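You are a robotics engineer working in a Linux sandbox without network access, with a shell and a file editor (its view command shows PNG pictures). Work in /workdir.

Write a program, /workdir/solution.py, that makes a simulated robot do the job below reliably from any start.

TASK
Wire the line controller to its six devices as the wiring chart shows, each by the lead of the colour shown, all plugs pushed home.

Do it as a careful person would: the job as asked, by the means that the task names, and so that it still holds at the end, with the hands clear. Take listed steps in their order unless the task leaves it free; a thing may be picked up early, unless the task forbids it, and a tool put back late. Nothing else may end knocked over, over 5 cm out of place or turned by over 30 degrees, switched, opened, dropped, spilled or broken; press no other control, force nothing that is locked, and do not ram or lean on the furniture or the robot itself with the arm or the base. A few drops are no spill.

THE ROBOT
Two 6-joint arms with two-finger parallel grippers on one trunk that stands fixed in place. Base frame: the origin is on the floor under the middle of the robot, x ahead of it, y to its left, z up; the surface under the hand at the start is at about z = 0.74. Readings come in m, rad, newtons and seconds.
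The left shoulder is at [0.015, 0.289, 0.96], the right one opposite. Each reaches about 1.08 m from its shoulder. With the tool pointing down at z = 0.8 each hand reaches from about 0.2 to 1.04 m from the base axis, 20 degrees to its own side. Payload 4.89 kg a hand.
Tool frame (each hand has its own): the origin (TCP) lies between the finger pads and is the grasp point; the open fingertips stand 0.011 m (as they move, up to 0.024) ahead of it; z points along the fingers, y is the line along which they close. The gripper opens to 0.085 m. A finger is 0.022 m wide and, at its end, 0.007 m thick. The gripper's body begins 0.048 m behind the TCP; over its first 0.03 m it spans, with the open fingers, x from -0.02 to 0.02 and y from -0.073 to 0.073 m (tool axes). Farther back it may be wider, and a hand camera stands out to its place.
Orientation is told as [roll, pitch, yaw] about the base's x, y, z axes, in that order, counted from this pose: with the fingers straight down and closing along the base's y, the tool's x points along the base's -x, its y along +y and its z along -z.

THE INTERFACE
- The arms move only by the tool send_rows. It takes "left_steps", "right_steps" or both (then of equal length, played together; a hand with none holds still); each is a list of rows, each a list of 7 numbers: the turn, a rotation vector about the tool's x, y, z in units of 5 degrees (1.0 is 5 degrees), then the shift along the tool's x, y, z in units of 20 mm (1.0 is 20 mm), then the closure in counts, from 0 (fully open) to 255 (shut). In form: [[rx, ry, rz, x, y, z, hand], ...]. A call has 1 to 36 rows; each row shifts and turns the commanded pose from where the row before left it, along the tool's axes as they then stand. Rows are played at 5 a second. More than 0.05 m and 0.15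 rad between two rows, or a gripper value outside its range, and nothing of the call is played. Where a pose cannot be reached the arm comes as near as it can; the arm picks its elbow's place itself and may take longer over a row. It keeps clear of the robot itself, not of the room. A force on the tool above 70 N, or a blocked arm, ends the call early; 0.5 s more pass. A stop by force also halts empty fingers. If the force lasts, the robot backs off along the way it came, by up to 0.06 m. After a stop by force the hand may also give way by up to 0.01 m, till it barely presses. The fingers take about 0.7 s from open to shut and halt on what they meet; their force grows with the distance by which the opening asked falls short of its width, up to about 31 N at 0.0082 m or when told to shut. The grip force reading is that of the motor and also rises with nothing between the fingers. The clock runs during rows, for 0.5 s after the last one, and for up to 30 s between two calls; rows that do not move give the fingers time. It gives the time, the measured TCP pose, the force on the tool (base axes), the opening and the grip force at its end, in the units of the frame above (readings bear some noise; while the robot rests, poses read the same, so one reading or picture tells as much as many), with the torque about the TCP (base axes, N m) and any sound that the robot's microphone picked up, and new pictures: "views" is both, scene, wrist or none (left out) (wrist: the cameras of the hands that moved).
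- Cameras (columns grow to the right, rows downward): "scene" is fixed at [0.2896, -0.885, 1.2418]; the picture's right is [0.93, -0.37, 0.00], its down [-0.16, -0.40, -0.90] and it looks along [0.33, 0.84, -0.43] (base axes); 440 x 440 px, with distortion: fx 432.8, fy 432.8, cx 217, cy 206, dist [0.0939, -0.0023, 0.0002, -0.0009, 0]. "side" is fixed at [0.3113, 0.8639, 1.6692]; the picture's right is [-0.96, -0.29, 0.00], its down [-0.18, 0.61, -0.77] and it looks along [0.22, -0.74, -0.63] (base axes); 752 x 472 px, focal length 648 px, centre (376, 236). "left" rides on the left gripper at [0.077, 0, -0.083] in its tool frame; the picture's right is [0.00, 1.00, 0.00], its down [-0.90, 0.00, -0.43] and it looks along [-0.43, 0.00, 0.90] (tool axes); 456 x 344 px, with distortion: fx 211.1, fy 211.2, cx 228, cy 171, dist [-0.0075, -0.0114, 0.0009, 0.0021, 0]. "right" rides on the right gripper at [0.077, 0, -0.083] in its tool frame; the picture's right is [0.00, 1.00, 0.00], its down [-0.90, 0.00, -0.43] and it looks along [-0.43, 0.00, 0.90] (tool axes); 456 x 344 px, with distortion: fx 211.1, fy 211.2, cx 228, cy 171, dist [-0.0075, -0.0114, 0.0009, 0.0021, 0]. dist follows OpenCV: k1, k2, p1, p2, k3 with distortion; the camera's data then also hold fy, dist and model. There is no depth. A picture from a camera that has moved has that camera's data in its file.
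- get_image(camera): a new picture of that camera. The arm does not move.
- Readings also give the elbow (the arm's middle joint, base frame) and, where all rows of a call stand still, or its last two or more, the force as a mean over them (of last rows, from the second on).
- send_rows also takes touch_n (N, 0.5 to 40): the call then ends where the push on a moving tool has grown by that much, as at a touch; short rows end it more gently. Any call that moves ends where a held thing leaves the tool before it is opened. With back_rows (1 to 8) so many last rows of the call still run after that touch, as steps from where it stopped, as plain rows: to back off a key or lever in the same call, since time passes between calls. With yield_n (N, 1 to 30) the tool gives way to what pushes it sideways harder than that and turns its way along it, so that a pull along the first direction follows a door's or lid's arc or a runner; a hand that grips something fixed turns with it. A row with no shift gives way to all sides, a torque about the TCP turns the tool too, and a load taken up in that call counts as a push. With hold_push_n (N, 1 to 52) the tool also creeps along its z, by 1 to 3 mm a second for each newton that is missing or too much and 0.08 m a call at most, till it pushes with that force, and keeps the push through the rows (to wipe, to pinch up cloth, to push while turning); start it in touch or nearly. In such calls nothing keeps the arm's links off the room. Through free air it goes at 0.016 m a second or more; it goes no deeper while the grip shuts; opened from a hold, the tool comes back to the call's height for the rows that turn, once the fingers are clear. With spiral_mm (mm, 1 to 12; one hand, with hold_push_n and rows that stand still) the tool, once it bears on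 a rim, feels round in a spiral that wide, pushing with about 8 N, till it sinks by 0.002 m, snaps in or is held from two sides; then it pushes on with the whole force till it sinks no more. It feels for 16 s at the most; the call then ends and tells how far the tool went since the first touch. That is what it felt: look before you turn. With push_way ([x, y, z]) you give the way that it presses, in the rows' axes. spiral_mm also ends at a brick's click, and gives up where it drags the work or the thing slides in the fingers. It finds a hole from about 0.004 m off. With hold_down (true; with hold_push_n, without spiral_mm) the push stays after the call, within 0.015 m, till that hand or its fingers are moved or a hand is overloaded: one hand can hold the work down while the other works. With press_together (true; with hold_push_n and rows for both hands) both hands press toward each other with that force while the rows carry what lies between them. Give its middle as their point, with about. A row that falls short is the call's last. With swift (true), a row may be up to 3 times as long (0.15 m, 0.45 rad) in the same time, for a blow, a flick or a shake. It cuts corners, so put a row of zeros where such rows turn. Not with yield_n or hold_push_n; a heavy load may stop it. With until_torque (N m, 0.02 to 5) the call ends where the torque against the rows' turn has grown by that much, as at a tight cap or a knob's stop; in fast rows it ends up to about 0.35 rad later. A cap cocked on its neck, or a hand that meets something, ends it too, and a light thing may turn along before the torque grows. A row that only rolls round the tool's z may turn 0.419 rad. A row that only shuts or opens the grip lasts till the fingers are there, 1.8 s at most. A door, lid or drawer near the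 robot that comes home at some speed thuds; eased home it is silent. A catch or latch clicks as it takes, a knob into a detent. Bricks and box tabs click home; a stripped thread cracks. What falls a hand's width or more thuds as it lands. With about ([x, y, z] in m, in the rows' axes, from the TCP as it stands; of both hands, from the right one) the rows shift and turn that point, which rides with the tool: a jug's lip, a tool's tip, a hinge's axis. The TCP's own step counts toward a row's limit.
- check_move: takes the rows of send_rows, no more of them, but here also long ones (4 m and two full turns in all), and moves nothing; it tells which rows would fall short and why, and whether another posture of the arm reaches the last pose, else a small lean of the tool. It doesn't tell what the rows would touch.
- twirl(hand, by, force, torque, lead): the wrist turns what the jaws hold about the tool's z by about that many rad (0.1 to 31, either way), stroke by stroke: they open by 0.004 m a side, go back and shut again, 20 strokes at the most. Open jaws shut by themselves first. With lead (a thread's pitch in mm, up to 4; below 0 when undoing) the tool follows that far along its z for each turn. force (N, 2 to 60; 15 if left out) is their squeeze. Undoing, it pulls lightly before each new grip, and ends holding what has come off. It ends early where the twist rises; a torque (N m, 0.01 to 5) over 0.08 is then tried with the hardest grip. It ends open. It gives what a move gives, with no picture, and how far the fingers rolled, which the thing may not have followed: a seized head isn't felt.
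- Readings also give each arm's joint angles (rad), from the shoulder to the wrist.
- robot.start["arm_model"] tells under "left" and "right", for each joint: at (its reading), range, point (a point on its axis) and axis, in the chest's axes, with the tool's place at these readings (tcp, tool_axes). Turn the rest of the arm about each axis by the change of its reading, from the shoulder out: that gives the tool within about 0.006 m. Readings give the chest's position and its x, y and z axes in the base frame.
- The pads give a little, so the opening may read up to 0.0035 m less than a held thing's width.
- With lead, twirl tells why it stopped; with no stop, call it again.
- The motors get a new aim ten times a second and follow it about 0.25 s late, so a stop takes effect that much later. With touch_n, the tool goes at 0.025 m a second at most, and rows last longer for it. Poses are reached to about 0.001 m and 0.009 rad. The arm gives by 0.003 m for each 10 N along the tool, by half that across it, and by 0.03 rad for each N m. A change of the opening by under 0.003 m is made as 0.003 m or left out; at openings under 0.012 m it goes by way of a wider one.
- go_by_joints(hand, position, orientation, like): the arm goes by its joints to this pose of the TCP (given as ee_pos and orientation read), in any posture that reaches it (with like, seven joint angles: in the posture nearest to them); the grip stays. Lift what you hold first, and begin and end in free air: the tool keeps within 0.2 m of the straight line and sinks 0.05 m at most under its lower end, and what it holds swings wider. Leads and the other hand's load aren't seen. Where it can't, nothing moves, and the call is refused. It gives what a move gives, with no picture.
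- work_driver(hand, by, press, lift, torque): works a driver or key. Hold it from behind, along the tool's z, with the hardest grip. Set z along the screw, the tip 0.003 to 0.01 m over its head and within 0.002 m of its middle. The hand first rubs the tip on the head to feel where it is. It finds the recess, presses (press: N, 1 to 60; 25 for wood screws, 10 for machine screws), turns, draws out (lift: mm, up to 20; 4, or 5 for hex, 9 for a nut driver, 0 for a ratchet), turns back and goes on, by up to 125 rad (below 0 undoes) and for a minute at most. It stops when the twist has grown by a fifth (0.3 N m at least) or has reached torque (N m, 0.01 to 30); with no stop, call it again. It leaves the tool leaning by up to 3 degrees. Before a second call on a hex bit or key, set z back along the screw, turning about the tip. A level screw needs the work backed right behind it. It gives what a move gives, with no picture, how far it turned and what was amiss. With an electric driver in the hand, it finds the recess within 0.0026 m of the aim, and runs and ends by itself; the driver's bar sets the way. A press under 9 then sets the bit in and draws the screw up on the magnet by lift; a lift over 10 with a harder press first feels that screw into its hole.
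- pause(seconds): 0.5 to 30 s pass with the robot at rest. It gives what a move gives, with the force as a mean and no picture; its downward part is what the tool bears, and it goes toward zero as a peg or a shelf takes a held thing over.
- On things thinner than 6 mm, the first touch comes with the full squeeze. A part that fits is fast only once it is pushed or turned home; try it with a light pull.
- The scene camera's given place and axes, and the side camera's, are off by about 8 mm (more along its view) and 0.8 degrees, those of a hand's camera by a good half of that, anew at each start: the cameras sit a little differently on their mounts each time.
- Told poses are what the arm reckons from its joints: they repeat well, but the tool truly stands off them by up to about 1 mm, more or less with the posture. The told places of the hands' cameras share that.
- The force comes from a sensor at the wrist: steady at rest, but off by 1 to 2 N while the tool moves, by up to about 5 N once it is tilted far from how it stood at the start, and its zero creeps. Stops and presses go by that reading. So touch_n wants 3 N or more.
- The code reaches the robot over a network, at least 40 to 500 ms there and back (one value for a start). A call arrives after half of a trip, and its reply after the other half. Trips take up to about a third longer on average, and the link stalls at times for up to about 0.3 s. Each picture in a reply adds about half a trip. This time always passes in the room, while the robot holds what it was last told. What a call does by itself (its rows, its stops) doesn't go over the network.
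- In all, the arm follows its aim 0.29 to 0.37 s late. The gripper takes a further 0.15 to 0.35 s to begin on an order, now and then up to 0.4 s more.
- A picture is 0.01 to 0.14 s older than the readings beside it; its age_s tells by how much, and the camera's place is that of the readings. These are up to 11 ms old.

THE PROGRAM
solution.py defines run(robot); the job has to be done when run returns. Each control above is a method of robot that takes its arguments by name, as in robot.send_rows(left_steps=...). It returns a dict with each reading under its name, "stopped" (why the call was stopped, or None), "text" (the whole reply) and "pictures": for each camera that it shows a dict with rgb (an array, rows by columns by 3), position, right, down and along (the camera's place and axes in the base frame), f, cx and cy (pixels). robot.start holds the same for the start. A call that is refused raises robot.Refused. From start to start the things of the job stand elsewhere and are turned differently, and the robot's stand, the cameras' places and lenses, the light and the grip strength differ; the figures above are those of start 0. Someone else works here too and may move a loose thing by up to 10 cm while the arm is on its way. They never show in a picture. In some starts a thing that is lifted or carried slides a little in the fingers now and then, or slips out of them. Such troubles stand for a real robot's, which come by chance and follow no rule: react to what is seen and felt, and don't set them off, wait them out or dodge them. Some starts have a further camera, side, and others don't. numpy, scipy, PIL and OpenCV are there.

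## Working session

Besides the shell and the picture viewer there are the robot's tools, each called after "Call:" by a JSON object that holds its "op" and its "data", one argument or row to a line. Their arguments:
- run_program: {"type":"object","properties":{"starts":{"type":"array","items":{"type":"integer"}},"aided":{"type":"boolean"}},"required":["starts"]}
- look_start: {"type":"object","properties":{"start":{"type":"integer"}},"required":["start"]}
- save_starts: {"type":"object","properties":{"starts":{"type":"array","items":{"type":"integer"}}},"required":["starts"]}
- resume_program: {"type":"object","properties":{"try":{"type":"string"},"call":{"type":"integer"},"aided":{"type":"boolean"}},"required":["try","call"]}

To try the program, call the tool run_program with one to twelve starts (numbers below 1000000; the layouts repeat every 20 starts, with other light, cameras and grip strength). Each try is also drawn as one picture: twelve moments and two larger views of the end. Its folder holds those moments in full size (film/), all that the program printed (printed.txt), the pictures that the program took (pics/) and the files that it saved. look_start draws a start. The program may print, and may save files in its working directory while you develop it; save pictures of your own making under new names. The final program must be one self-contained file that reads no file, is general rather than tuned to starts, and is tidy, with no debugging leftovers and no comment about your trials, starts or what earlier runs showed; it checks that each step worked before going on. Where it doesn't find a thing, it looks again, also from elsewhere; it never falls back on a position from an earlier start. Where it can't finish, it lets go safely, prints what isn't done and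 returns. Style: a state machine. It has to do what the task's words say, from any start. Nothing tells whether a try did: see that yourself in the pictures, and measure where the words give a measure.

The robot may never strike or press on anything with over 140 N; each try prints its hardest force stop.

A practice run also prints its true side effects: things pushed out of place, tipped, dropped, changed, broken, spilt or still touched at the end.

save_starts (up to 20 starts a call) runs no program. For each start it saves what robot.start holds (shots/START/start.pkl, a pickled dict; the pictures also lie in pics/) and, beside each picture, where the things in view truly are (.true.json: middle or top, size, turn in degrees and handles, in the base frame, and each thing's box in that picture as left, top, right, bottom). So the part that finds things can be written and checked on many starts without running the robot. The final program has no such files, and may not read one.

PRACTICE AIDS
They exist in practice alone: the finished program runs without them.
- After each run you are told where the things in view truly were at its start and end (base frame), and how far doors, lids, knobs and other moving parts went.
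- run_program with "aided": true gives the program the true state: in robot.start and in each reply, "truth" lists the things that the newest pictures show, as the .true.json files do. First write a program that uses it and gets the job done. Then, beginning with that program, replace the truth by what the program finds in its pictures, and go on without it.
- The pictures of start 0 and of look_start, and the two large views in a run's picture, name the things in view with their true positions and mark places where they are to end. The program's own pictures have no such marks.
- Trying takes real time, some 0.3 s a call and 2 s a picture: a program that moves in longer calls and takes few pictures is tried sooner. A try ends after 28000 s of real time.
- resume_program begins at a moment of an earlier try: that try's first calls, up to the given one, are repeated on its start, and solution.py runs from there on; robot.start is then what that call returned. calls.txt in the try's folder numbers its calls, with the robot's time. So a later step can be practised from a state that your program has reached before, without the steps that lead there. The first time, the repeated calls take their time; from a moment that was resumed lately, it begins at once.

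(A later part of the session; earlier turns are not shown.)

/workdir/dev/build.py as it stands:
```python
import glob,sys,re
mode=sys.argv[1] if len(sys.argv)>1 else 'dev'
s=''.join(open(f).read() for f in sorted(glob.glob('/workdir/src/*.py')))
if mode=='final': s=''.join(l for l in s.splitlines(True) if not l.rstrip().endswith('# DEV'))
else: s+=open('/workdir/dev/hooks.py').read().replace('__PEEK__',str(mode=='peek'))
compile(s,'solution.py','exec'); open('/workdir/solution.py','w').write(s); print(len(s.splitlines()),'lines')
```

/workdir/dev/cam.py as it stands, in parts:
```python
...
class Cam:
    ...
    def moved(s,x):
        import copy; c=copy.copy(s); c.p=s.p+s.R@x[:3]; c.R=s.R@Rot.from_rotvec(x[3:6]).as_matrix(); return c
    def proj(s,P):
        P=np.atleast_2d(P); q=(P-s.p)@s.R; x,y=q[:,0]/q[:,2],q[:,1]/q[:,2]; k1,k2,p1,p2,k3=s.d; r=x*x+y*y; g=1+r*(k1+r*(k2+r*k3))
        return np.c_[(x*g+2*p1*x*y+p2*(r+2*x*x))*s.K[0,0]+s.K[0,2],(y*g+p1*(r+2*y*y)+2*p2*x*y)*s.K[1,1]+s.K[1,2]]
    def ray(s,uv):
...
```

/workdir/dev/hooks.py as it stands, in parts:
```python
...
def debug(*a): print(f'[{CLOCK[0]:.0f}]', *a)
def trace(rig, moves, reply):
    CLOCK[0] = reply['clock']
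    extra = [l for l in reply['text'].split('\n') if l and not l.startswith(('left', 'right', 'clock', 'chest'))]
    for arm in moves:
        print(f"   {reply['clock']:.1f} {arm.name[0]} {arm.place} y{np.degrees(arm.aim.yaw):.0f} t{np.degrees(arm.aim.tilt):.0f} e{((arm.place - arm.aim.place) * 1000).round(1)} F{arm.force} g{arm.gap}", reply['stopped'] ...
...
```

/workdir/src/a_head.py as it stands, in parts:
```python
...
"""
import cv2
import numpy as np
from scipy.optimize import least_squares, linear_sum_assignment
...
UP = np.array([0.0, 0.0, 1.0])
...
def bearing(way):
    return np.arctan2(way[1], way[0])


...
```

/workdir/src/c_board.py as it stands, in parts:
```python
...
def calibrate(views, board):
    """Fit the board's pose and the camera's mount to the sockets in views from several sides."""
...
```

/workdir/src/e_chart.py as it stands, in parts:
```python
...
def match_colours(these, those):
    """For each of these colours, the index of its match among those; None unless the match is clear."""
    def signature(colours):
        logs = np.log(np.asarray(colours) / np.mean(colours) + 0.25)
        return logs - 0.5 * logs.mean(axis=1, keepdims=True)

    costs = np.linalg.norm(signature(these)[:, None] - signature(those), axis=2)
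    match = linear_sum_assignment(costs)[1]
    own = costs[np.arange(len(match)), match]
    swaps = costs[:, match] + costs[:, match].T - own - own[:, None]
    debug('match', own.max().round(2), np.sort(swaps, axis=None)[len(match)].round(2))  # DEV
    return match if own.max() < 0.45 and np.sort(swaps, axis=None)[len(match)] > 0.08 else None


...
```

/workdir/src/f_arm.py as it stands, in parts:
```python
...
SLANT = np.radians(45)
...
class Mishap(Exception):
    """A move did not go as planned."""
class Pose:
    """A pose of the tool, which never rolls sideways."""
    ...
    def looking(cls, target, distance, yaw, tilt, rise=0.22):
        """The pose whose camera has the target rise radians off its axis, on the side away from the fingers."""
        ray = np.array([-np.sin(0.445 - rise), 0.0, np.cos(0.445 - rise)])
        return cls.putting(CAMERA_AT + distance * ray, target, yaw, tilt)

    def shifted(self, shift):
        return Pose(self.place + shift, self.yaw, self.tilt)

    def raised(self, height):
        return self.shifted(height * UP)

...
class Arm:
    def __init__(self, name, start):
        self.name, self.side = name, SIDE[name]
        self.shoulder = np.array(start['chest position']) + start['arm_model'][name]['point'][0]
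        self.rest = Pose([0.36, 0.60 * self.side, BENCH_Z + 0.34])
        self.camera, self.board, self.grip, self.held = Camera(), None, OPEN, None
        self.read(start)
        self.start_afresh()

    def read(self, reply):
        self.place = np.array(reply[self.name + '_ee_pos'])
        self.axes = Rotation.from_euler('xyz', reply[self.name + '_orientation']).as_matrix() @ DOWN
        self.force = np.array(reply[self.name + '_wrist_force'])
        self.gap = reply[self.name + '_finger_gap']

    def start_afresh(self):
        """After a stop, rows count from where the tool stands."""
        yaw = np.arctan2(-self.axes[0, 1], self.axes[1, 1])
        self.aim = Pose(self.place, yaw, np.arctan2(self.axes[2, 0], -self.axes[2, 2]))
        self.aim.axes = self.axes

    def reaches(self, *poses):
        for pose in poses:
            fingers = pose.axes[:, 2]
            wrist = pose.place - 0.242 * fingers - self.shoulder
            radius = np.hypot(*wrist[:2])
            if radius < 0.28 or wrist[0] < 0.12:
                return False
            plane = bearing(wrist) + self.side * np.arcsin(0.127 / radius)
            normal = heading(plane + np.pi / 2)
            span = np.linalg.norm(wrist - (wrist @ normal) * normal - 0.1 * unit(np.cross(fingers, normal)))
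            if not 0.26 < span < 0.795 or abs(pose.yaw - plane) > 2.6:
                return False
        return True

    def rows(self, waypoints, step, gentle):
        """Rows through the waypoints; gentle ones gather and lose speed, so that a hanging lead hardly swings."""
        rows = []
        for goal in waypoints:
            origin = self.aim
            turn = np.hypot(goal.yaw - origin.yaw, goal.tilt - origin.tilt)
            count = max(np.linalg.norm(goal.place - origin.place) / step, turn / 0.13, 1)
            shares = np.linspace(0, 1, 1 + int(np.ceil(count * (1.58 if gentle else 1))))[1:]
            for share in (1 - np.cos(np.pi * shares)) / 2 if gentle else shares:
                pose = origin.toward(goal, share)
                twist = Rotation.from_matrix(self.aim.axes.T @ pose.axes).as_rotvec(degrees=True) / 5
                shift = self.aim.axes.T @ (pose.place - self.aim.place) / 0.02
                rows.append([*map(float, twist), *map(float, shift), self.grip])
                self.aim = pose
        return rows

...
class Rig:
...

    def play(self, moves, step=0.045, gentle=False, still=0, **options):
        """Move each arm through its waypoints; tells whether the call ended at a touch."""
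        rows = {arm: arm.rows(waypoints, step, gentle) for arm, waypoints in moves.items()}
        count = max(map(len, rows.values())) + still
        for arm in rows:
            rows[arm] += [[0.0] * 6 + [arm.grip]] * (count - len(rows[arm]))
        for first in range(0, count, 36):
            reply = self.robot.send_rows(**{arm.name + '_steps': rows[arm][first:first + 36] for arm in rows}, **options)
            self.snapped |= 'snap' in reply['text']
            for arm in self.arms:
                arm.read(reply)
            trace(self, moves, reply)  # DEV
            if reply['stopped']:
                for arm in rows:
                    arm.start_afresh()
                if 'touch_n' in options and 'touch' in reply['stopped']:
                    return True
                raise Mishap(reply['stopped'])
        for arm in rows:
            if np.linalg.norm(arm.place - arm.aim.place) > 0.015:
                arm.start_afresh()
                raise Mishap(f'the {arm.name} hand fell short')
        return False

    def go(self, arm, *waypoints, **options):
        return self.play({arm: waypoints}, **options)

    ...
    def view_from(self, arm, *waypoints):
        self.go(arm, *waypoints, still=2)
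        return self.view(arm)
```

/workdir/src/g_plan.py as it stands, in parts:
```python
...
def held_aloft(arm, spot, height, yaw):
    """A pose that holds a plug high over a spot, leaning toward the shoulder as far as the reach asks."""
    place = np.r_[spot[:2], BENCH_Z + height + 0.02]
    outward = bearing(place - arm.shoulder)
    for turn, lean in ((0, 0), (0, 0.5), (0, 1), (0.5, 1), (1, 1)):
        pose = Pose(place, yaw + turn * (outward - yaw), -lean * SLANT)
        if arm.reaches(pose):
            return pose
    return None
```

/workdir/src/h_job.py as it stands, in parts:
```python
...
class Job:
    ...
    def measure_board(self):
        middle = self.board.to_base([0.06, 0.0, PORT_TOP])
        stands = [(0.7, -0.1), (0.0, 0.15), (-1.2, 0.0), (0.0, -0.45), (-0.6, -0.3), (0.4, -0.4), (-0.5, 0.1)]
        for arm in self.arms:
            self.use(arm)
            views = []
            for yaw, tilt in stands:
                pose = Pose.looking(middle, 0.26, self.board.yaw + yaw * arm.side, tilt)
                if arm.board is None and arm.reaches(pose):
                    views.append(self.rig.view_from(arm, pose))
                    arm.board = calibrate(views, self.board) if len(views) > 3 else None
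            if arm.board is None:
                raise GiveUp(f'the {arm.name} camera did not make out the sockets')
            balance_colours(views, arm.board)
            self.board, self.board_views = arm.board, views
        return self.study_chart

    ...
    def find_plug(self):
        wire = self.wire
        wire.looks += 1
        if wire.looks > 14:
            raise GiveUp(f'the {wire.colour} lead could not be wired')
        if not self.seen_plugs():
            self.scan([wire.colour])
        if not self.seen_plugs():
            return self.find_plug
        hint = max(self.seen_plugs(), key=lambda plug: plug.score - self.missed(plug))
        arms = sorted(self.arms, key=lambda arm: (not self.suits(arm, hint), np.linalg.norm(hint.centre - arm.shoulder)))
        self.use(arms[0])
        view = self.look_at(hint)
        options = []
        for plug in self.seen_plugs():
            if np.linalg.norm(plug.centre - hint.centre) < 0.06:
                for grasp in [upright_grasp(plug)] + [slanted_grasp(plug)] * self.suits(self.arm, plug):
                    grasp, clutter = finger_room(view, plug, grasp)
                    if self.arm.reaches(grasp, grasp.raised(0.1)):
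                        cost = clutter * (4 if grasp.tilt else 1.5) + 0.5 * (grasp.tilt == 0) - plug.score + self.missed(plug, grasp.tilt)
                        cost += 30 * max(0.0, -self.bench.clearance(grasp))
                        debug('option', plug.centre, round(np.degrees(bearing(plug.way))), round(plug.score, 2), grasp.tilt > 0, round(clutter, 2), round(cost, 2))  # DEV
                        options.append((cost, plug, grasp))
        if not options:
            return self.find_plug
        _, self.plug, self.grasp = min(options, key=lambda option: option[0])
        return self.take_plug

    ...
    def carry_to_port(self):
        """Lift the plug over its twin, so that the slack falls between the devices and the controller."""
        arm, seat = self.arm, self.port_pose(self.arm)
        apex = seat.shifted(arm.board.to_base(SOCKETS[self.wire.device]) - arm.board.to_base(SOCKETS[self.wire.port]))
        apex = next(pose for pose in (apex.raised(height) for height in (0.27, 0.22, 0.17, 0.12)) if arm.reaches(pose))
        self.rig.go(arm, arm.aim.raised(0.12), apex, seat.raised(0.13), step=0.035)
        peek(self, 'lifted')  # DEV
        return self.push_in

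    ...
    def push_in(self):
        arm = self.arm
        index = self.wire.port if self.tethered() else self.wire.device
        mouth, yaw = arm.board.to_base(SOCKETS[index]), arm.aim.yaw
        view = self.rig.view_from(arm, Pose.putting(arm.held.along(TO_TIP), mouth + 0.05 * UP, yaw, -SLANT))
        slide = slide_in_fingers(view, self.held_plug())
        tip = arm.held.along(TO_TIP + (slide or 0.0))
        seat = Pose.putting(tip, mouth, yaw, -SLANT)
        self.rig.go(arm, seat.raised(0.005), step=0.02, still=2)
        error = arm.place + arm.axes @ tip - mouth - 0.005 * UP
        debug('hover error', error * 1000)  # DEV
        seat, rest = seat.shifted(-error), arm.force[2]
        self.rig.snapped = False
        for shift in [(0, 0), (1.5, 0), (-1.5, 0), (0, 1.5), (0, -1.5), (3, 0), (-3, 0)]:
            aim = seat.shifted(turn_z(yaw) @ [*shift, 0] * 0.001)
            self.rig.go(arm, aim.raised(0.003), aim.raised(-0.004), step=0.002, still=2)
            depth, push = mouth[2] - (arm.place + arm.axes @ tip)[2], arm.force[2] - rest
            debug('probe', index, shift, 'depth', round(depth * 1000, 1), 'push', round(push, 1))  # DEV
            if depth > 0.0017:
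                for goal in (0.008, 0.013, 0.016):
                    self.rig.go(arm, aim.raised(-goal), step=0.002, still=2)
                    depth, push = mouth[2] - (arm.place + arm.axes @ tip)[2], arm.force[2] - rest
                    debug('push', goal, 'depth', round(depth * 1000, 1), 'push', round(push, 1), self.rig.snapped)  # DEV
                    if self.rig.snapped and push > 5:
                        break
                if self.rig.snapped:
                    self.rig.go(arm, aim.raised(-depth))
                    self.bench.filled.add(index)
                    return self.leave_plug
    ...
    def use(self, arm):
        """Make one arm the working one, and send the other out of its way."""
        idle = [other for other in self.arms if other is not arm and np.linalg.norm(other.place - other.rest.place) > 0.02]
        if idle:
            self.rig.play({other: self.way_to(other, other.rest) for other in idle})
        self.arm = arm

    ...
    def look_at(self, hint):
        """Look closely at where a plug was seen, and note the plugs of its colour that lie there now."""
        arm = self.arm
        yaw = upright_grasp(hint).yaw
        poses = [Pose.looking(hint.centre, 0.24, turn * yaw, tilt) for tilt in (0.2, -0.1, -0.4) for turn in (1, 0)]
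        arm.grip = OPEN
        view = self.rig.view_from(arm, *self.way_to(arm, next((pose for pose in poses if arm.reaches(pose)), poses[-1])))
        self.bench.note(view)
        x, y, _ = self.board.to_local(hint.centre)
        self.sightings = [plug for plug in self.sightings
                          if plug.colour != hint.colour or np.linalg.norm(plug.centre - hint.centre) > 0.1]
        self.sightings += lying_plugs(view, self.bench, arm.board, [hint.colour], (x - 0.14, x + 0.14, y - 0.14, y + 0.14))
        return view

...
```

Call:
{"op": "run_program", "data": {
  "starts": [0]
}}

```text
start 0: the program ran to its end; ended at 74 s after 141 calls; force stops 0; side effects: none; picture: runs/008_start0/film.png
truly, at the start (base frame, m): red lead middle [0.868, 0.185, 0.743]; red plug middle [0.759, 0.222, 0.746], turned -101.0 degrees; red plug middle [0.753, 0.191, 0.746], turned -101.0 degrees; white lead middle [0.793, -0.413, 0.743]; white plug middle [0.681, -0.404, 0.746], turned -89.0 degrees; white plug middle [0.68, -0.423, 0.746], turned -92.0 degrees; blue lead middle [0.623, -0.052, 0.767]; blue plug middle [0.515, -0.037, 0.746], turned -88.0 degrees; blue plug middle [0.516, -0.068, 0.746], turned -88.0 degrees; yellow lead middle [0.621, -0.422, 0.743]; yellow plug middle [0.519, -0.37, 0.746], turned -84.0 degrees; yellow plug middle [0.522, -0.402, 0.746], turned -84.0 degrees; purple lead middle [0.799, 0.102, 0.743]; purple plug middle [0.691, 0.139, 0.746], turned -101.0 degrees; purple plug middle [0.685, 0.107, 0.746], turned -101.0 degrees; orange lead middle [0.716, -0.364, 0.743]
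truly, at the end (base frame, m): red lead middle [0.868, 0.185, 0.743]; red plug middle [0.759, 0.222, 0.746], turned -101.0 degrees; red plug middle [0.753, 0.191, 0.746], turned -101.0 degrees; white lead middle [0.793, -0.413, 0.743]; white plug middle [0.681, -0.404, 0.746], turned -89.0 degrees; white plug middle [0.68, -0.423, 0.746], turned -92.0 degrees; blue lead middle [0.623, -0.052, 0.767]; blue plug middle [0.515, -0.037, 0.746], turned -88.0 degrees; blue plug middle [0.516, -0.068, 0.746], turned -88.0 degrees; yellow lead middle [0.621, -0.422, 0.743]; yellow plug middle [0.519, -0.37, 0.746], turned -84.0 degrees; yellow plug middle [0.522, -0.402, 0.746], turned -84.0 degrees; purple lead middle [0.799, 0.102, 0.743]; purple plug middle [0.691, 0.139, 0.746], turned -101.0 degrees; purple plug middle [0.685, 0.107, 0.746], turned -101.0 degrees; orange lead middle [0.716, -0.364, 0.743]
3 45 [0.58 0.36 0.49] False every row is in reach
True 0.807 l [ 0.79 -0.1   0.9 ] 18 0 [ 0.73 -0.52  0.18] False every row is in reach
True 0.807 l [ 0.42 -0.25  0.76] -19 45 [ 0.52 -0.72 -0.02] False every row is in reach
True 0.808 r [0.62 0.28 0.9 ] 91 0 [0.56 0.7  0.18] False every row is in reach
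True 0.808 l [0.81 0.4  0.76] 38 45 [ 0.89  0.09 -0.02] False every row is in reach
True 0.808 r [ 0.66 -0.07  1.28] 98 0 [0.6  0.35 0.56] False every row is in reach
True 0.809 r [ 0.68 -0.06  0.76] 25 45 [ 0.78  0.43 -0.02] False every row is in reach
True 0.811 r [0.79 0.18 1.28] 42 -45 [0.61 0.48 0.49] False every row is in reach
True 0.813 l [ 0.53 -0.09  1.28] 75 0 [ 0.47 -0.51  0.56] False every row is in reach
True 0.813 r [ 0.78 -0.35  0.76] 19 45 [ 0.88  0.12 -0.02] False every row is in reach
True 0.813 r [ 0.81 -0.09  0.76] -41 45 [ 0.88  0.22 -0.02] False every row is in reach
True 0.814 l [ 0.49 -0.15  0.9 ] -72 45 [ 0.48 -0.73  0.11] False every row is in reach
True 0.814 l [0.7  0.14 1.28] 39 0 [ 0.64 -0.28  0.56] False every row is in reach
True 0.814 l [ 0.58 -0.13  0.76] -80 45 [ 0.55 -0.71 -0.02] False every row is in reach
True 0.814 r [ 0.57 -0.49  1.28] -31 45 [ 0.65 -0.16  0.49] False every row is in reach
True 0.814 l [0.81 0.36 0.9 ] -46 45 [ 0.87 -0.18  0.11] False every row is in reach
True 0.815 r [0.64 0.08 0.76] -98 -45 [ 0.6   0.67 -0.02] False every row is in reach
True 0.816 l [ 0.7  -0.22  0.9 ] 105 0 [ 0.64 -0.64  0.18] False every row is in reach
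True 0.816 r [ 0.78 -0.34  1.28] -87 -45 [0.71 0.25 0.49] False every row is in reach
True 0.816 l [ 0.7  -0.02  0.76] 14 45 [ 0.81 -0.4  -0.02] False every row is in reach
True 0.818 l [ 0.7  -0.23  0.9 ] -25 0 [ 0.64 -0.65  0.18] False every row is in reach
True 0.819 r [ 0.76 -0.48  1.28] 40 0 [ 0.7  -0.06  0.56] False every row is in reach
True 0.821 r [ 0.75 -0.15  0.76] -5 45 [ 0.87  0.25 -0.02] False every row is in reach
True 0.822 l [ 0.62 -0.25  1.28] 6 -45 [ 0.39 -0.69  0.49] False left hand would fall short: row 3 (row 3: joint 3 at its end (1 is at the shoulder); short by 0.004 m and 0.0 rad; no clear posture reaches the last pose from here; it does with the tool turned by [-0
True 0.822 l [0.74 0.17 0.76] -17 45 [ 0.85 -0.3  -0.02] False left hand would fall short: row 3 (row 3: joint 3 at its end (1 is at the shoulder); short by 0.003 m and 0.0 rad; no clear posture reaches the last pose from here; it does with the tool turned by [-0
```

```bash
cd /workdir; f=runs/008_start0/printed.txt; grep -E '^False' $f | grep -vc 'every row'; grep -E '^False' $f | grep -v 'every row' | cut -c1-210; echo; grep -E '^False' $f | grep 'False every row' | cut -c1-70 | head -30; grep -E '^True' $f | grep -vc 'every row'
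```

```text
9
False 0.071 l [0.31 0.36 0.76] -64 -45 [ 0.17  0.09 -0.02] False left hand would fall short: row 3 (row 3: the arm would meet the robot's body; short by 0.138 m and 0.524 rad; another posture of the arm reaches
False 0.099 l [0.27 0.2  0.9 ] -5 -45 [ 0.04 -0.2   0.11] False left hand would fall short: row 3 (row 3: the arm would meet the robot's body; short by 0.066 m and 0.192 rad; another posture of the arm reaches 
False 0.106 r [ 0.27 -0.48  0.76] 92 45 [ 0.21  0.12 -0.02] False right hand would fall short: row 3 (row 3: the arm would meet the robot's body; short by 0.044 m and 0.175 rad; another posture of the arm reach
False 0.128 l [0.31 0.36 0.9 ] -8 -45 [ 0.08 -0.04  0.11] False left hand would fall short: row 3 (row 3: the arm would meet the robot's body; short by 0.079 m and 0.262 rad; no clear posture reaches the last p
False 0.146 r [ 0.33 -0.4   0.9 ] 3 -45 [0.1  0.01 0.11] False right hand would fall short: row 3 (row 3: the arm would meet the robot's body; short by 0.075 m and 0.244 rad; no clear posture reaches the last p
False 0.15 r [ 0.34 -0.46  0.9 ] 15 -45 [ 0.12 -0.08  0.11] False right hand would fall short: row 3 (row 3: the arm would meet the robot's body; short by 0.067 m and 0.209 rad; no clear posture reaches the las
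False 0.662 l [ 0.38 -0.29  0.76] 15 -45 [ 0.15 -0.76 -0.02] True left hand would fall short: row 3 (row 3: the arm would meet the other arm; short by 0.116 m and 0.14 rad; no clear posture reaches the last pos
False 0.667 l [ 0.26 -0.33  0.9 ] 7 -45 [ 0.03 -0.77  0.11] False left hand would fall short: row 3 (row 3: the arm would meet the other arm; short by 0.166 m and 0.192 rad; no clear posture reaches the last po
False 0.705 r [0.31 0.33 0.9 ] -61 0 [0.25 0.75 0.18] True right hand would fall short: row 3 (row 3: the arm would meet the other arm; short by 0.011 m and 0.017 rad; no clear posture reaches the last pose fro

False 0.161 r [ 0.44 -0.42  0.76] 46 -45 [ 0.26 -0.12 -0.02] False eve
False 0.169 l [0.33 0.31 0.76] 90 45 [ 0.27  0.06 -0.02] False every r
False 0.169 l [0.4  0.19 0.9 ] -64 -45 [ 0.26 -0.08  0.11] False every
False 0.171 r [ 0.35 -0.12  0.9 ] 73 -45 [0.24 0.14 0.11] False every 
False 0.186 l [0.41 0.26 0.76] 13 -45 [ 0.19 -0.2  -0.02] False every 
False 0.187 r [ 0.32 -0.15  0.9 ] -92 45 [0.26 0.1  0.11] False every 
False 0.197 r [ 0.28 -0.01  0.9 ] -109 45 [0.17 0.25 0.11] False every
False 0.204 l [0.28 0.36 0.9 ] -43 0 [ 0.22 -0.06  0.18] False every r
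False 0.215 r [ 0.3  -0.48  0.9 ] 37 0 [ 0.24 -0.06  0.18] False every
False 0.226 l [0.27 0.1  0.9 ] 4 -45 [ 0.04 -0.33  0.11] False every r
False 0.233 l [0.27 0.24 0.9 ] -34 0 [ 0.21 -0.18  0.18] False every r
False 0.25 r [ 0.34 -0.18  0.76] 10 0 [0.28 0.24 0.05] False every row
False 0.401 l [ 0.3  -0.17  0.9 ] -42 -45 [ 0.11 -0.48  0.11] False ev
False 0.435 l [0.42 0.48 1.28] 10 -45 [0.19 0.03 0.49] False every row
False 0.438 l [0.29 0.33 1.28] 27 -45 [ 0.08 -0.17  0.49] False every 
False 0.438 r [ 0.4  -0.24  1.28] 7 -45 [0.17 0.16 0.49] False every r
False 0.44 l [0.34 0.32 1.28] 23 -45 [ 0.12 -0.17  0.49] False every r
False 0.464 r [ 0.39 -0.13  1.28] 54 -45 [0.23 0.15 0.49] False every 
False 0.473 r [ 0.3  -0.47  1.28] -76 -45 [0.2  0.12 0.49] False every
False 0.495 r [ 0.33 -0.13  1.28] -100 45 [0.24 0.13 0.49] False every
False 0.538 r [ 0.3  -0.24  1.28] -99 45 [0.21 0.01 0.49] False every 
False 0.556 l [0.31 0.28 1.28] 93 45 [0.25 0.03 0.49] False every row 
False 0.575 l [0.31 0.44 1.28] -38 0 [0.25 0.02 0.56] False every row 
False 0.717 r [0.41 0.3  0.9 ] -103 0 [0.35 0.72 0.18] False every row
2
```

```bash
cd /workdir; python - <<'EOF'
p='/workdir/src/f_arm.py'; s=open(p).read()
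s=s.replace("""            if radius < 0.28 or wrist[0] < 0.12:
""","""            if radius < 0.25 or wrist[0] < 0.12 or np.hypot(wrist[0], wrist[1] + 2 * self.shoulder[1]) < 0.35:
""").replace("0.26 < span < 0.795","0.2 < span < 0.805")
s=s.replace("""    def rows(self, waypoints""","""    def first_in_reach(self, poses):
        return next((pose for pose in poses if self.reaches(pose)), None)

    def rows(self, waypoints""")
open(p,'w').write(s)
p='/workdir/src/g_plan.py'; s=open(p).read()
i=s.index("    for turn, lean in")
s=s[:i]+"""    return arm.first_in_reach(Pose(place, yaw + turn * (outward - yaw), -lean * SLANT)
                              for turn, lean in ((0, 0), (0, 0.5), (0, 1), (0.5, 1), (1, 1)))


"""
open(p,'w').write(s)
p='/workdir/src/h_job.py'; s=open(p).read()
i=s.index("        stands = [(0.7"); j=s.index("            if arm.board is None:\n                raise")
s=s[:i]+"""        stands = [(1.2, 0.0), (0.5, -0.45), (0.0, 0.15), (-0.8, 0.0), (-0.3, -0.3), (0.8, 0.1), (0.2, -0.1)]
        for arm in self.arms:
            self.use(arm)
            views, outward = [], bearing(middle - arm.shoulder)
            for turn, tilt in stands:
                pose = arm.first_in_reach(Pose.looking(middle, 0.26, outward + turn * arm.side, tilt - lean)
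                                          for lean in (0.0, 0.2, 0.4, 0.6))
                if arm.board is None and pose:
                    views.append(self.rig.view_from(arm, pose))
                    arm.board = calibrate(views, self.board) if len(views) > 3 else None
"""+s[j:]
s=s.replace("next((pose for pose in poses if arm.reaches(pose)), poses[-1])","arm.first_in_reach(poses) or poses[-1]")
s=s.replace("apex = next(pose for pose in (apex.raised(height) for height in (0.27, 0.22, 0.17, 0.12)) if arm.reaches(pose))","apex = arm.first_in_reach(apex.raised(height) for height in (0.27, 0.22, 0.17)) or apex.raised(0.13)")
open(p,'w').write(s)
EOF
python dev/build.py peek
```

```text
1156 lines
```

Call:
{"op": "run_program", "data": {
  "starts": [0]
}}

```text
start 0: the program ran to its end; ended at 433 s after 205 calls; force stops 0; side effects: none; picture: runs/009_start0/film.png
truly, at the start (base frame, m): red lead middle [0.868, 0.185, 0.743]; red plug middle [0.759, 0.222, 0.746], turned -101.0 degrees; red plug middle [0.753, 0.191, 0.746], turned -101.0 degrees; white lead middle [0.793, -0.413, 0.743]; white plug middle [0.681, -0.404, 0.746], turned -89.0 degrees; white plug middle [0.68, -0.423, 0.746], turned -92.0 degrees; blue lead middle [0.623, -0.052, 0.767]; blue plug middle [0.515, -0.037, 0.746], turned -88.0 degrees; blue plug middle [0.516, -0.068, 0.746], turned -88.0 degrees; yellow lead middle [0.621, -0.422, 0.743]; yellow plug middle [0.519, -0.37, 0.746], turned -84.0 degrees; yellow plug middle [0.522, -0.402, 0.746], turned -84.0 degrees; purple lead middle [0.799, 0.102, 0.743]; purple plug middle [0.691, 0.139, 0.746], turned -101.0 degrees; purple plug middle [0.685, 0.107, 0.746], turned -101.0 degrees; orange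 lead middle [0.716, -0.364, 0.743]
truly, at the end (base frame, m): red lead middle [0.868, 0.185, 0.743]; red plug middle [0.759, 0.222, 0.746], turned -101.0 degrees; red plug middle [0.753, 0.191, 0.746], turned -101.0 degrees; white lead middle [0.793, -0.413, 0.743]; white plug middle [0.681, -0.404, 0.746], turned -89.0 degrees; white plug middle [0.68, -0.423, 0.746], turned -92.0 degrees; blue lead middle [0.623, -0.052, 0.767]; blue plug middle [0.515, -0.037, 0.746], turned -88.0 degrees; blue plug middle [0.516, -0.068, 0.746], turned -88.0 degrees; yellow lead middle [0.621, -0.422, 0.743]; yellow plug middle [0.519, -0.37, 0.746], turned -84.0 degrees; yellow plug middle [0.522, -0.402, 0.746], turned -84.0 degrees; purple lead middle [0.799, 0.102, 0.743]; purple plug middle [0.691, 0.139, 0.746], turned -101.0 degrees; purple plug middle [0.685, 0.107, 0.746], turned -101.0 degrees; orange lead middle [0.716, -0.364, 0.743]
the tool got
[400] == recover blue right
   402.3 r [ 0.5149 -0.0681  0.764 ] y2 t-0 e[0.1 0.  0.1] F[-0.7  0.2  0.1] g0.0198  
   404.1 r [ 0.5143 -0.0686  0.8796] y2 t-0 e[-0.5 -0.5 -0.3] F[-0.5  0.2 -0.6] g0.0198  
[404] == next_plug blue right
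[404] == find_plug blue right
   408.4 l [0.7094 0.1331 0.997 ] y0 t9 e[-7.  -2.5 11.4] F[-0.7  0.6  0.3] g0.0851  
   408.4 r [ 0.7137 -0.4055  0.9849] y0 t9 e[-1.8 -1.1 -0.7] F[-1.1  0.6 -0.1] g0.0851  
[408] view 76
[408] view 77
   412.6 l [0.5092 0.135  0.9932] y0 t9 e[-7.2 -0.9  7.6] F[-0.2  0.3  0.5] g0.0851  
   412.6 r [ 0.5133 -0.4045  0.9844] y0 t9 e[-2.2 -0.4 -1.2] F[-1.   1.2 -0.1] g0.0851  
[413] view 78
[413] view 79
[413] scan [('orange', [0.604, -0.333], 0.99), ('orange', [0.6, -0.365], 0.98), ('yellow', [0.522, -0.401], 0.98), ('purple', [0.692, 0.139], 0.97), ('purple', [0.685, 0.108], 0.97), ('red', [0.76, 0.224], 0.97), ('blue', [0.516, -0.068], 0.97), ('red', [0.754, 0.192], 0.97), ('blue', [0.517, -0.037], 0.96), ('white', [0.679, -0.403], 0.96), ('white', [0.679, -0.423], 0.96), ('yellow', [0.518, -0.369], 0.95)]
   417.9 l [0.3526 0.6014 1.077 ] y0 t0 e[-7.4  1.4 -3. ] F[-0.5  0.3  0.4] g0.0851  
   421.5 r [ 0.5677 -0.0624  0.8884] y7 t11 e[-1.  -0.2  0.1] F[-1.   0.8 -0.2] g0.0851  
[422] view 80
[422] option [ 0.5136 -0.0359  0.7461] -178 1.0 False 0.0 -0.5
[422] option [ 0.5152 -0.0679  0.7461] -178 1.0 False 0.0 -0.5
[422] == take_plug blue right
   425.2 r [ 0.5128 -0.0362  0.7822] y2 t0 e[-0.8 -0.3  0.1] F[-0.4  0.6  0.1] g0.0205  
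   428.7 r [ 0.513  -0.0355  0.7639] y2 t0 e[-0.6  0.4  5.8] F[-0.3  0.5  1. ] g0.0205 stopped in row 12 (right hand): the force on the tool changed by as much as was asked; the commanded pose now lies on the row's line, as far along as the tool got ["stopped in row 12 (right hand): the force on the tool changed by as much as was asked; the commanded pose now lies on the row's line, as far along as the tool got"]
mishap: stopped in row 12 (right hand): the force on the tool changed by as much as was asked; the commanded pose now lies on the row's line, as far along as the tool got
[429] == recover blue right
   430.6 r [ 0.513  -0.0355  0.7639] y2 t-0 e[0. 0. 0.] F[-0.4  0.5  0.5] g0.0205  
   432.3 r [ 0.5131 -0.0359  0.8798] y2 t-0 e[ 0.1 -0.4 -0.2] F[-0.6  0.2 -0.4] g0.0205  
[432] == next_plug blue right
[432] == find_plug blue right
not done: the blue lead could not be wired






























 END 432 filled [] looks [15, 0, 0, 0, 0, 0]
```

```bash
cd /workdir; head -75 runs/009_start0/printed.txt | cut -c1-170; grep ' l \[' runs/009_start0/printed.txt | sed -n 8,40p | cut -c1-90
```

```text
[0] == find_board None None
   2.1 l [0.6409 0.2399 1.0263] y0 t6 e[-0.1 -0.1 -0.5] F[-0.2  0.4  0.4] g0.0851  
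   2.1 r [ 0.6406 -0.24    1.0268] y0 t6 e[-0.4  0.   0. ] F[-0.2  0.  -0.1] g0.0851  
[2] view 0
[2] view 1
[2] == measure_board None None
   7.1 r [ 0.3595 -0.5995  1.0807] y0 t0 e[-0.5  0.5  0.7] F[ 0.   0.  -0.1] g0.0851  
   10.4 l [ 0.725  -0.1398  0.96  ] y30 t-11 e[ 0.3 -0.3  0.2] F[0.1 0.2 0. ] g0.0851  
[10] view 2
   13.7 l [ 0.682  -0.1214  0.951 ] y-11 t-26 e[0.1 0.2 0.3] F[0.4 0.  0.7] g0.0851  
[14] view 3
   17.0 l [ 0.7463 -0.139   0.96  ] y-39 t-3 e[ 0.2 -0.4 -0.2] F[-0.1 -0.1  0.1] g0.0851  
[17] view 4
   20.7 l [ 0.7369 -0.1166  0.9601] y-85 t-11 e[0.2 0.2 0.3] F[ 0.  -0.1  0.1] g0.0851  
[21] view 5
[21] calibration 45 [11, 12, 11, 11] [0.11 0.22 2.01] [ 678.8 -134.9  739.     4.    -1.4   -3.5   -3.2   -6.     2.1    2.8]
   27.9 l [0.3599 0.5996 1.0789] y0 t0 e[-0.1 -0.4 -1.1] F[-0.1 -0.1  0.2] g0.0851  
   32.2 r [ 0.7505 -0.1451  0.9597] y-46 t0 e[-0.8  0.5  0.3] F[-0.2 -0.1 -0.4] g0.0851  
[32] view 6
   35.9 r [ 0.6805 -0.1266  0.9512] y-6 t-26 e[-0.7 -0.2  0.5] F[ 0.7 -1.5 -0.3] g0.0851  
[36] view 7
   39.5 r [ 0.7788 -0.115   0.9549] y23 t9 e[ 0.1 -0.3  0.2] F[-0.3  0.1 -0.3] g0.0851  
[40] view 8
   43.1 r [ 0.7443 -0.1143  0.9594] y69 t0 e[-0.5 -0.  -0. ] F[ 0.2  0.  -0.2] g0.0851  
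[43] view 9
[43] calibration 45 [10, 12, 12, 11] [0.09 0.19 0.28] [ 677.7 -134.4  740.1   -1.6   -1.5    4.5    6.    -2.7    0.5    3. ]
[43] == study_chart None right
   49.1 r [ 0.7766 -0.1153  1.0321] y-0 t-49 e[-0.5 -0.7  0.5] F[ 0.6 -2.8 -1. ] g0.0851  
[49] view 10
[49] chart [ 0.2035 -0.018   0.    ] 0.94385207
[49] match 0.17 0.38
[49] match 0.35 0.27
chart: port 1 red to device 3, port 2 white to device 1, port 3 blue to device 5, port 4 yellow to device 2, port 5 purple to device 6, port 6 orange to device 4
[49] == plan_work None right
   54.4 l [0.7165 0.1346 0.9858] y0 t9 e[ 0.1 -1.   0.2] F[-0.3  0.4  0.4] g0.0851  
   54.4 r [ 0.7146 -0.4048  0.9861] y0 t9 e[-0.9 -0.4  0.5] F[-0.4  0.  -0.4] g0.0851  
[54] view 11
[54] view 12
   58.9 l [0.5158 0.1353 0.9853] y0 t9 e[-0.6 -0.6 -0.3] F[-0.5  0.1  0.2] g0.0851  
   58.9 r [ 0.5145 -0.4035  0.9852] y0 t9 e[-1.   0.6 -0.4] F[-0.4  0.2 -0.3] g0.0851  
[59] view 13
[59] view 14
[59] scan [('orange', [0.604, -0.333], 0.99), ('orange', [0.6, -0.365], 0.98), ('yellow', [0.522, -0.401], 0.98), ('purple', [0.692, 0.139], 0.97), ('purple', [0.685, 0.1
[59] order ['blue', 'white', 'red', 'yellow', 'purple', 'orange'] park []
[59] == next_plug None right
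[59] == find_plug blue right
   64.3 l [0.3594 0.5998 1.0785] y0 t0 e[-0.6 -0.2 -1.5] F[0.3 0.1 0.5] g0.0851  
   67.8 r [ 0.57   -0.0633  0.8891] y5 t11 e[-0.5  0.3  0.8] F[-0.7  0.3 -0.1] g0.0851  
[68] view 15
[68] option [ 0.5148 -0.0677  0.7461] -178 1.0 False 0.0 -0.5
[68] option [ 0.5137 -0.0359  0.7461] -178 1.0 False 0.0 -0.5
[68] == take_plug blue right
   70.6 r [ 0.5146 -0.0675  0.7819] y2 t0 e[-0.2  0.2 -0.2] F[-0.1 -0.4  0.5] g0.0198  
   74.1 r [ 0.5148 -0.0674  0.7639] y2 t0 e[-0.   0.3  5.8] F[0.  0.2 0.9] g0.0198 stopped in row 12 (right hand): the force on the tool changed by as much as was asked; 
mishap: stopped in row 12 (right hand): the force on the tool changed by as much as was asked; the commanded pose now lies on the row's line, as far along as the tool got
[74] == recover blue right
   75.9 r [ 0.5148 -0.0674  0.7639] y1 t-0 e[0. 0. 0.] F[-0.4  0.1  0.7] g0.0198  
   77.6 r [ 0.5144 -0.0674  0.8803] y1 t-0 e[-0.4  0.   0.3] F[ 0.2  0.  -0.4] g0.0198  
[78] == next_plug blue right
[78] == find_plug blue right
   81.8 l [0.7147 0.1335 0.9862] y0 t9 e[-1.7 -2.1  0.6] F[-0.6  0.7  0.1] g0.0851  
   81.8 r [ 0.7163 -0.4044  0.9851] y0 t9 e[ 0.8  0.  -0.5] F[-0.1  0.5  0. ] g0.0851  
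[82] view 16
[82] view 17
   85.8 l [0.5146 0.1347 0.9857] y0 t9 e[-1.8 -1.2  0.1] F[-0.5  0.5  0. ] g0.0851  
   85.8 r [ 0.5164 -0.4036  0.9854] y0 t9 e[ 0.9  0.5 -0.2] F[-0.5  0.  -0.1] g0.0851  
[86] view 18
[86] view 19
[86] scan [('orange', [0.604, -0.333], 0.99), ('orange', [0.6, -0.365], 0.98), ('yellow', [0.522, -0.401], 0.98), ('purple', [0.692, 0.139], 0.97), ('blue', [0.518, -0.06
   90.9 l [0.3589 0.5996 1.0787] y0 t0 e[-1.1 -0.4 -1.3] F[-0.4 -0.4 -0.3] g0.0851  
   94.3 r [ 0.5699 -0.0635  0.889 ] y5 t11 e[-0.7  0.3  0.7] F[-0.8  0.4  0. ] g0.0851  
[94] view 20
[94] option [ 0.5152 -0.0678  0.7461] -178 1.0 False 0.0 -0.5
[94] option [ 0.5137 -0.0359  0.7461] -179 1.0 False 0.0 -0.5
[94] == take_plug blue right
   58.9 l [0.5158 0.1353 0.9853] y0 t9 e[-0.6 -0.6 -0.3] F[-0.5  0.1  0.2] g0.0851  
   64.3 l [0.3594 0.5998 1.0785] y0 t0 e[-0.6 -0.2 -1.5] F[0.3 0.1 0.5] g0.0851  
   81.8 l [0.7147 0.1335 0.9862] y0 t9 e[-1.7 -2.1  0.6] F[-0.6  0.7  0.1] g0.0851  
   85.8 l [0.5146 0.1347 0.9857] y0 t9 e[-1.8 -1.2  0.1] F[-0.5  0.5  0. ] g0.0851  
   90.9 l [0.3589 0.5996 1.0787] y0 t0 e[-1.1 -0.4 -1.3] F[-0.4 -0.4 -0.3] g0.0851  
   108.5 l [0.7149 0.1337 0.9877] y0 t9 e[-1.5 -1.9  2.1] F[-0.3  0.4 -0.1] g0.0851  
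   112.5 l [0.5145 0.135  0.9864] y0 t9 e[-1.9 -0.9  0.8] F[0.2 0.9 0.2] g0.0851  
   117.7 l [0.3586 0.6001 1.0786] y0 t0 e[-1.4  0.1 -1.4] F[0.2 0.2 0. ] g0.0851  
   135.4 l [0.7155 0.1342 0.9879] y0 t9 e[-0.9 -1.4  2.3] F[-0.5  0.6  0.4] g0.0851  
   139.6 l [0.5149 0.1353 0.9854] y0 t9 e[-1.5 -0.6 -0.2] F[-0.6  0.7 -0.2] g0.0851  
   144.8 l [0.358  0.5997 1.0779] y0 t0 e[-2.  -0.3 -2.1] F[0.4 0.1 0. ] g0.0851  
   162.7 l [0.7148 0.1342 0.9892] y0 t9 e[-1.6 -1.4  3.6] F[-0.2  0.6  0. ] g0.0851  
   166.7 l [0.514  0.1352 0.9876] y0 t9 e[-2.4 -0.7  2. ] F[0.1 0.5 0.3] g0.0851  
   171.9 l [0.3569 0.6005 1.0783] y0 t0 e[-3.1  0.5 -1.7] F[0.  0.1 0.3] g0.0851  
   190.2 l [0.7146 0.1342 0.9908] y0 t9 e[-1.8 -1.4  5.2] F[-0.3  0.7  0.2] g0.0851  
   194.2 l [0.5139 0.1355 0.9878] y0 t9 e[-2.5 -0.4  2.2] F[0.  0.5 0.1] g0.0851  
   199.4 l [0.3565 0.5997 1.0779] y0 t0 e[-3.5 -0.3 -2.1] F[0.  0.4 0.6] g0.0851  
   218.0 l [0.7143 0.1347 0.993 ] y0 t9 e[-2.1 -0.9  7.4] F[-0.1  0.3  0.4] g0.0851  
   222.0 l [0.5135 0.1355 0.9894] y0 t9 e[-2.9 -0.4  3.8] F[-0.1  0.6  0.1] g0.0851  
   227.0 l [0.3563 0.6004 1.0776] y0 t0 e[-3.7  0.4 -2.4] F[ 0.5 -0.1  0.2] g0.0851  
   245.7 l [0.7132 0.1348 0.9917] y0 t9 e[-3.2 -0.8  6.1] F[-0.5  0.6  0. ] g0.0851  
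   249.9 l [0.5137 0.1352 0.9897] y0 t9 e[-2.7 -0.7  4.1] F[0.2 0.8 0.3] g0.0851  
   255.0 l [0.3548 0.6003 1.078 ] y0 t0 e[-5.2  0.3 -2. ] F[ 0.2 -0.3 -0.2] g0.0851  
   273.1 l [0.7125 0.1342 0.9941] y0 t9 e[-3.9 -1.4  8.5] F[-0.3  0.5  0.6] g0.0851  
   277.0 l [0.5126 0.1352 0.9908] y0 t9 e[-3.8 -0.7  5.2] F[-0.1  0.8  0.3] g0.0851  
   282.1 l [0.3547 0.6003 1.0781] y0 t0 e[-5.3  0.3 -1.9] F[ 0.1  0.3 -0.1] g0.0851  
   300.0 l [0.7127 0.1345 0.9943] y0 t9 e[-3.7 -1.1  8.7] F[-0.1  0.9  0.5] g0.0851  
   304.2 l [0.5121 0.135  0.991 ] y0 t9 e[-4.3 -0.9  5.4] F[-0.4  0.6  0.4] g0.0851  
   309.2 l [0.3545 0.5998 1.077 ] y0 t0 e[-5.5 -0.2 -3. ] F[0.4 0.3 0.4] g0.0851  
   327.0 l [0.7125 0.1339 0.9952] y0 t9 e[-3.9 -1.7  9.6] F[-0.5  0.6  0.4] g0.0851  
   331.1 l [0.5121 0.1353 0.9918] y0 t9 e[-4.3 -0.6  6.2] F[-0.5  0.4  0.5] g0.0851  
   336.2 l [0.3542 0.6011 1.0775] y0 t0 e[-5.8  1.1 -2.5] F[-0.3 -0.1  0.4] g0.0851  
   354.4 l [0.7116 0.1347 0.9954] y0 t9 e[-4.8 -0.9  9.8] F[-0.7  0.6  0.4] g0.0851  
```

```bash
cd /workdir
python - <<'EOF'
p='/workdir/src/f_arm.py'; s=open(p).read()
i=s.index("    def play(self"); j=s.index("    def go(self")
s=s[:i]+'''    def play(self, moves, step=0.045, gentle=False, still=0, pushing=False, **options):
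        """Move each arm through its waypoints; tells whether the call ended at a touch."""
        rows = {arm: arm.rows(waypoints, step, gentle) for arm, waypoints in moves.items()}
        count = max(map(len, rows.values())) + still
        for arm in rows:
            rows[arm] += [[0.0] * 6 + [arm.grip]] * (count - len(rows[arm]))
        for first in range(0, count, 36):
            reply = self.robot.send_rows(**{arm.name + '_steps': rows[arm][first:first + 36] for arm in rows}, **options)
            self.snapped |= 'snap' in reply['text']
            for arm in self.arms:
                arm.read(reply)
            trace(self, moves, reply)  # DEV
            if reply['stopped']:
                touched = 'touch_n' in options and 'as was asked' in reply['stopped']
                for arm in self.arms:
                    arm.take_bearings(turn_too=not (touched and arm in rows))
                if touched:
                    return True
                raise Mishap(reply['stopped'])
        for arm in rows:
            short = np.linalg.norm(arm.place - arm.aim.place) > 0.015
            if short or not pushing:
                arm.take_bearings(turn_too=Rotation.from_matrix(arm.axes.T @ arm.aim.axes).magnitude() > 0.012)
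            if short:
                raise Mishap(f'the {arm.name} hand fell short')
        return False

'''+s[j:]
i=s.index("    def start_afresh"); j=s.index("    def reaches")
s=s[:i]+'''    def take_bearings(self, turn_too):
        """Count the next rows from where the tool really stands."""
        if turn_too:
            yaw = np.arctan2(-self.axes[0, 1], self.axes[1, 1])
            self.aim = Pose(self.place, yaw, np.arctan2(self.axes[2, 0], -self.axes[2, 2]))
            self.aim.axes = self.axes
        self.aim = copy.copy(self.aim)
        self.aim.place = self.place

'''+s[j:]
s=s.replace("self.start_afresh()","self.take_bearings(turn_too=True)")
open(p,'w').write(s)
p='/workdir/src/a_head.py'; s=open(p).read()
s=s.replace("import cv2\n","import copy\n\nimport cv2\n"); open(p,'w').write(s)
p='/workdir/src/e_chart.py'; s=open(p).read()
s=s.replace("own.max() < 0.45","own.max() < 0.6"); open(p,'w').write(s)
p='/workdir/src/h_job.py'; s=open(p).read()
s=s.replace("""        error = arm.place + arm.axes @ tip - mouth - 0.005 * UP
        debug('hover error', error * 1000)  # DEV
        seat, rest = seat.shifted(-error), arm.force[2]
""","""        debug('hover error', (arm.place + arm.axes @ tip - mouth - 0.005 * UP) * 1000)  # DEV
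        seat, rest = seat.shifted((seat.axes - arm.axes) @ tip), arm.force[2]
""")
s=s.replace("aim.raised(-0.004), step=0.002, still=2)","aim.raised(-0.004), step=0.002, still=2, pushing=True)")
s=s.replace("aim.raised(-goal), step=0.002, still=2)","aim.raised(-goal), step=0.002, still=2, pushing=True)")
s=s.replace("if wire.looks > 14:","if wire.looks > 8:")
open(p,'w').write(s)
EOF
python dev/build.py peek
```

```text
1163 lines
```

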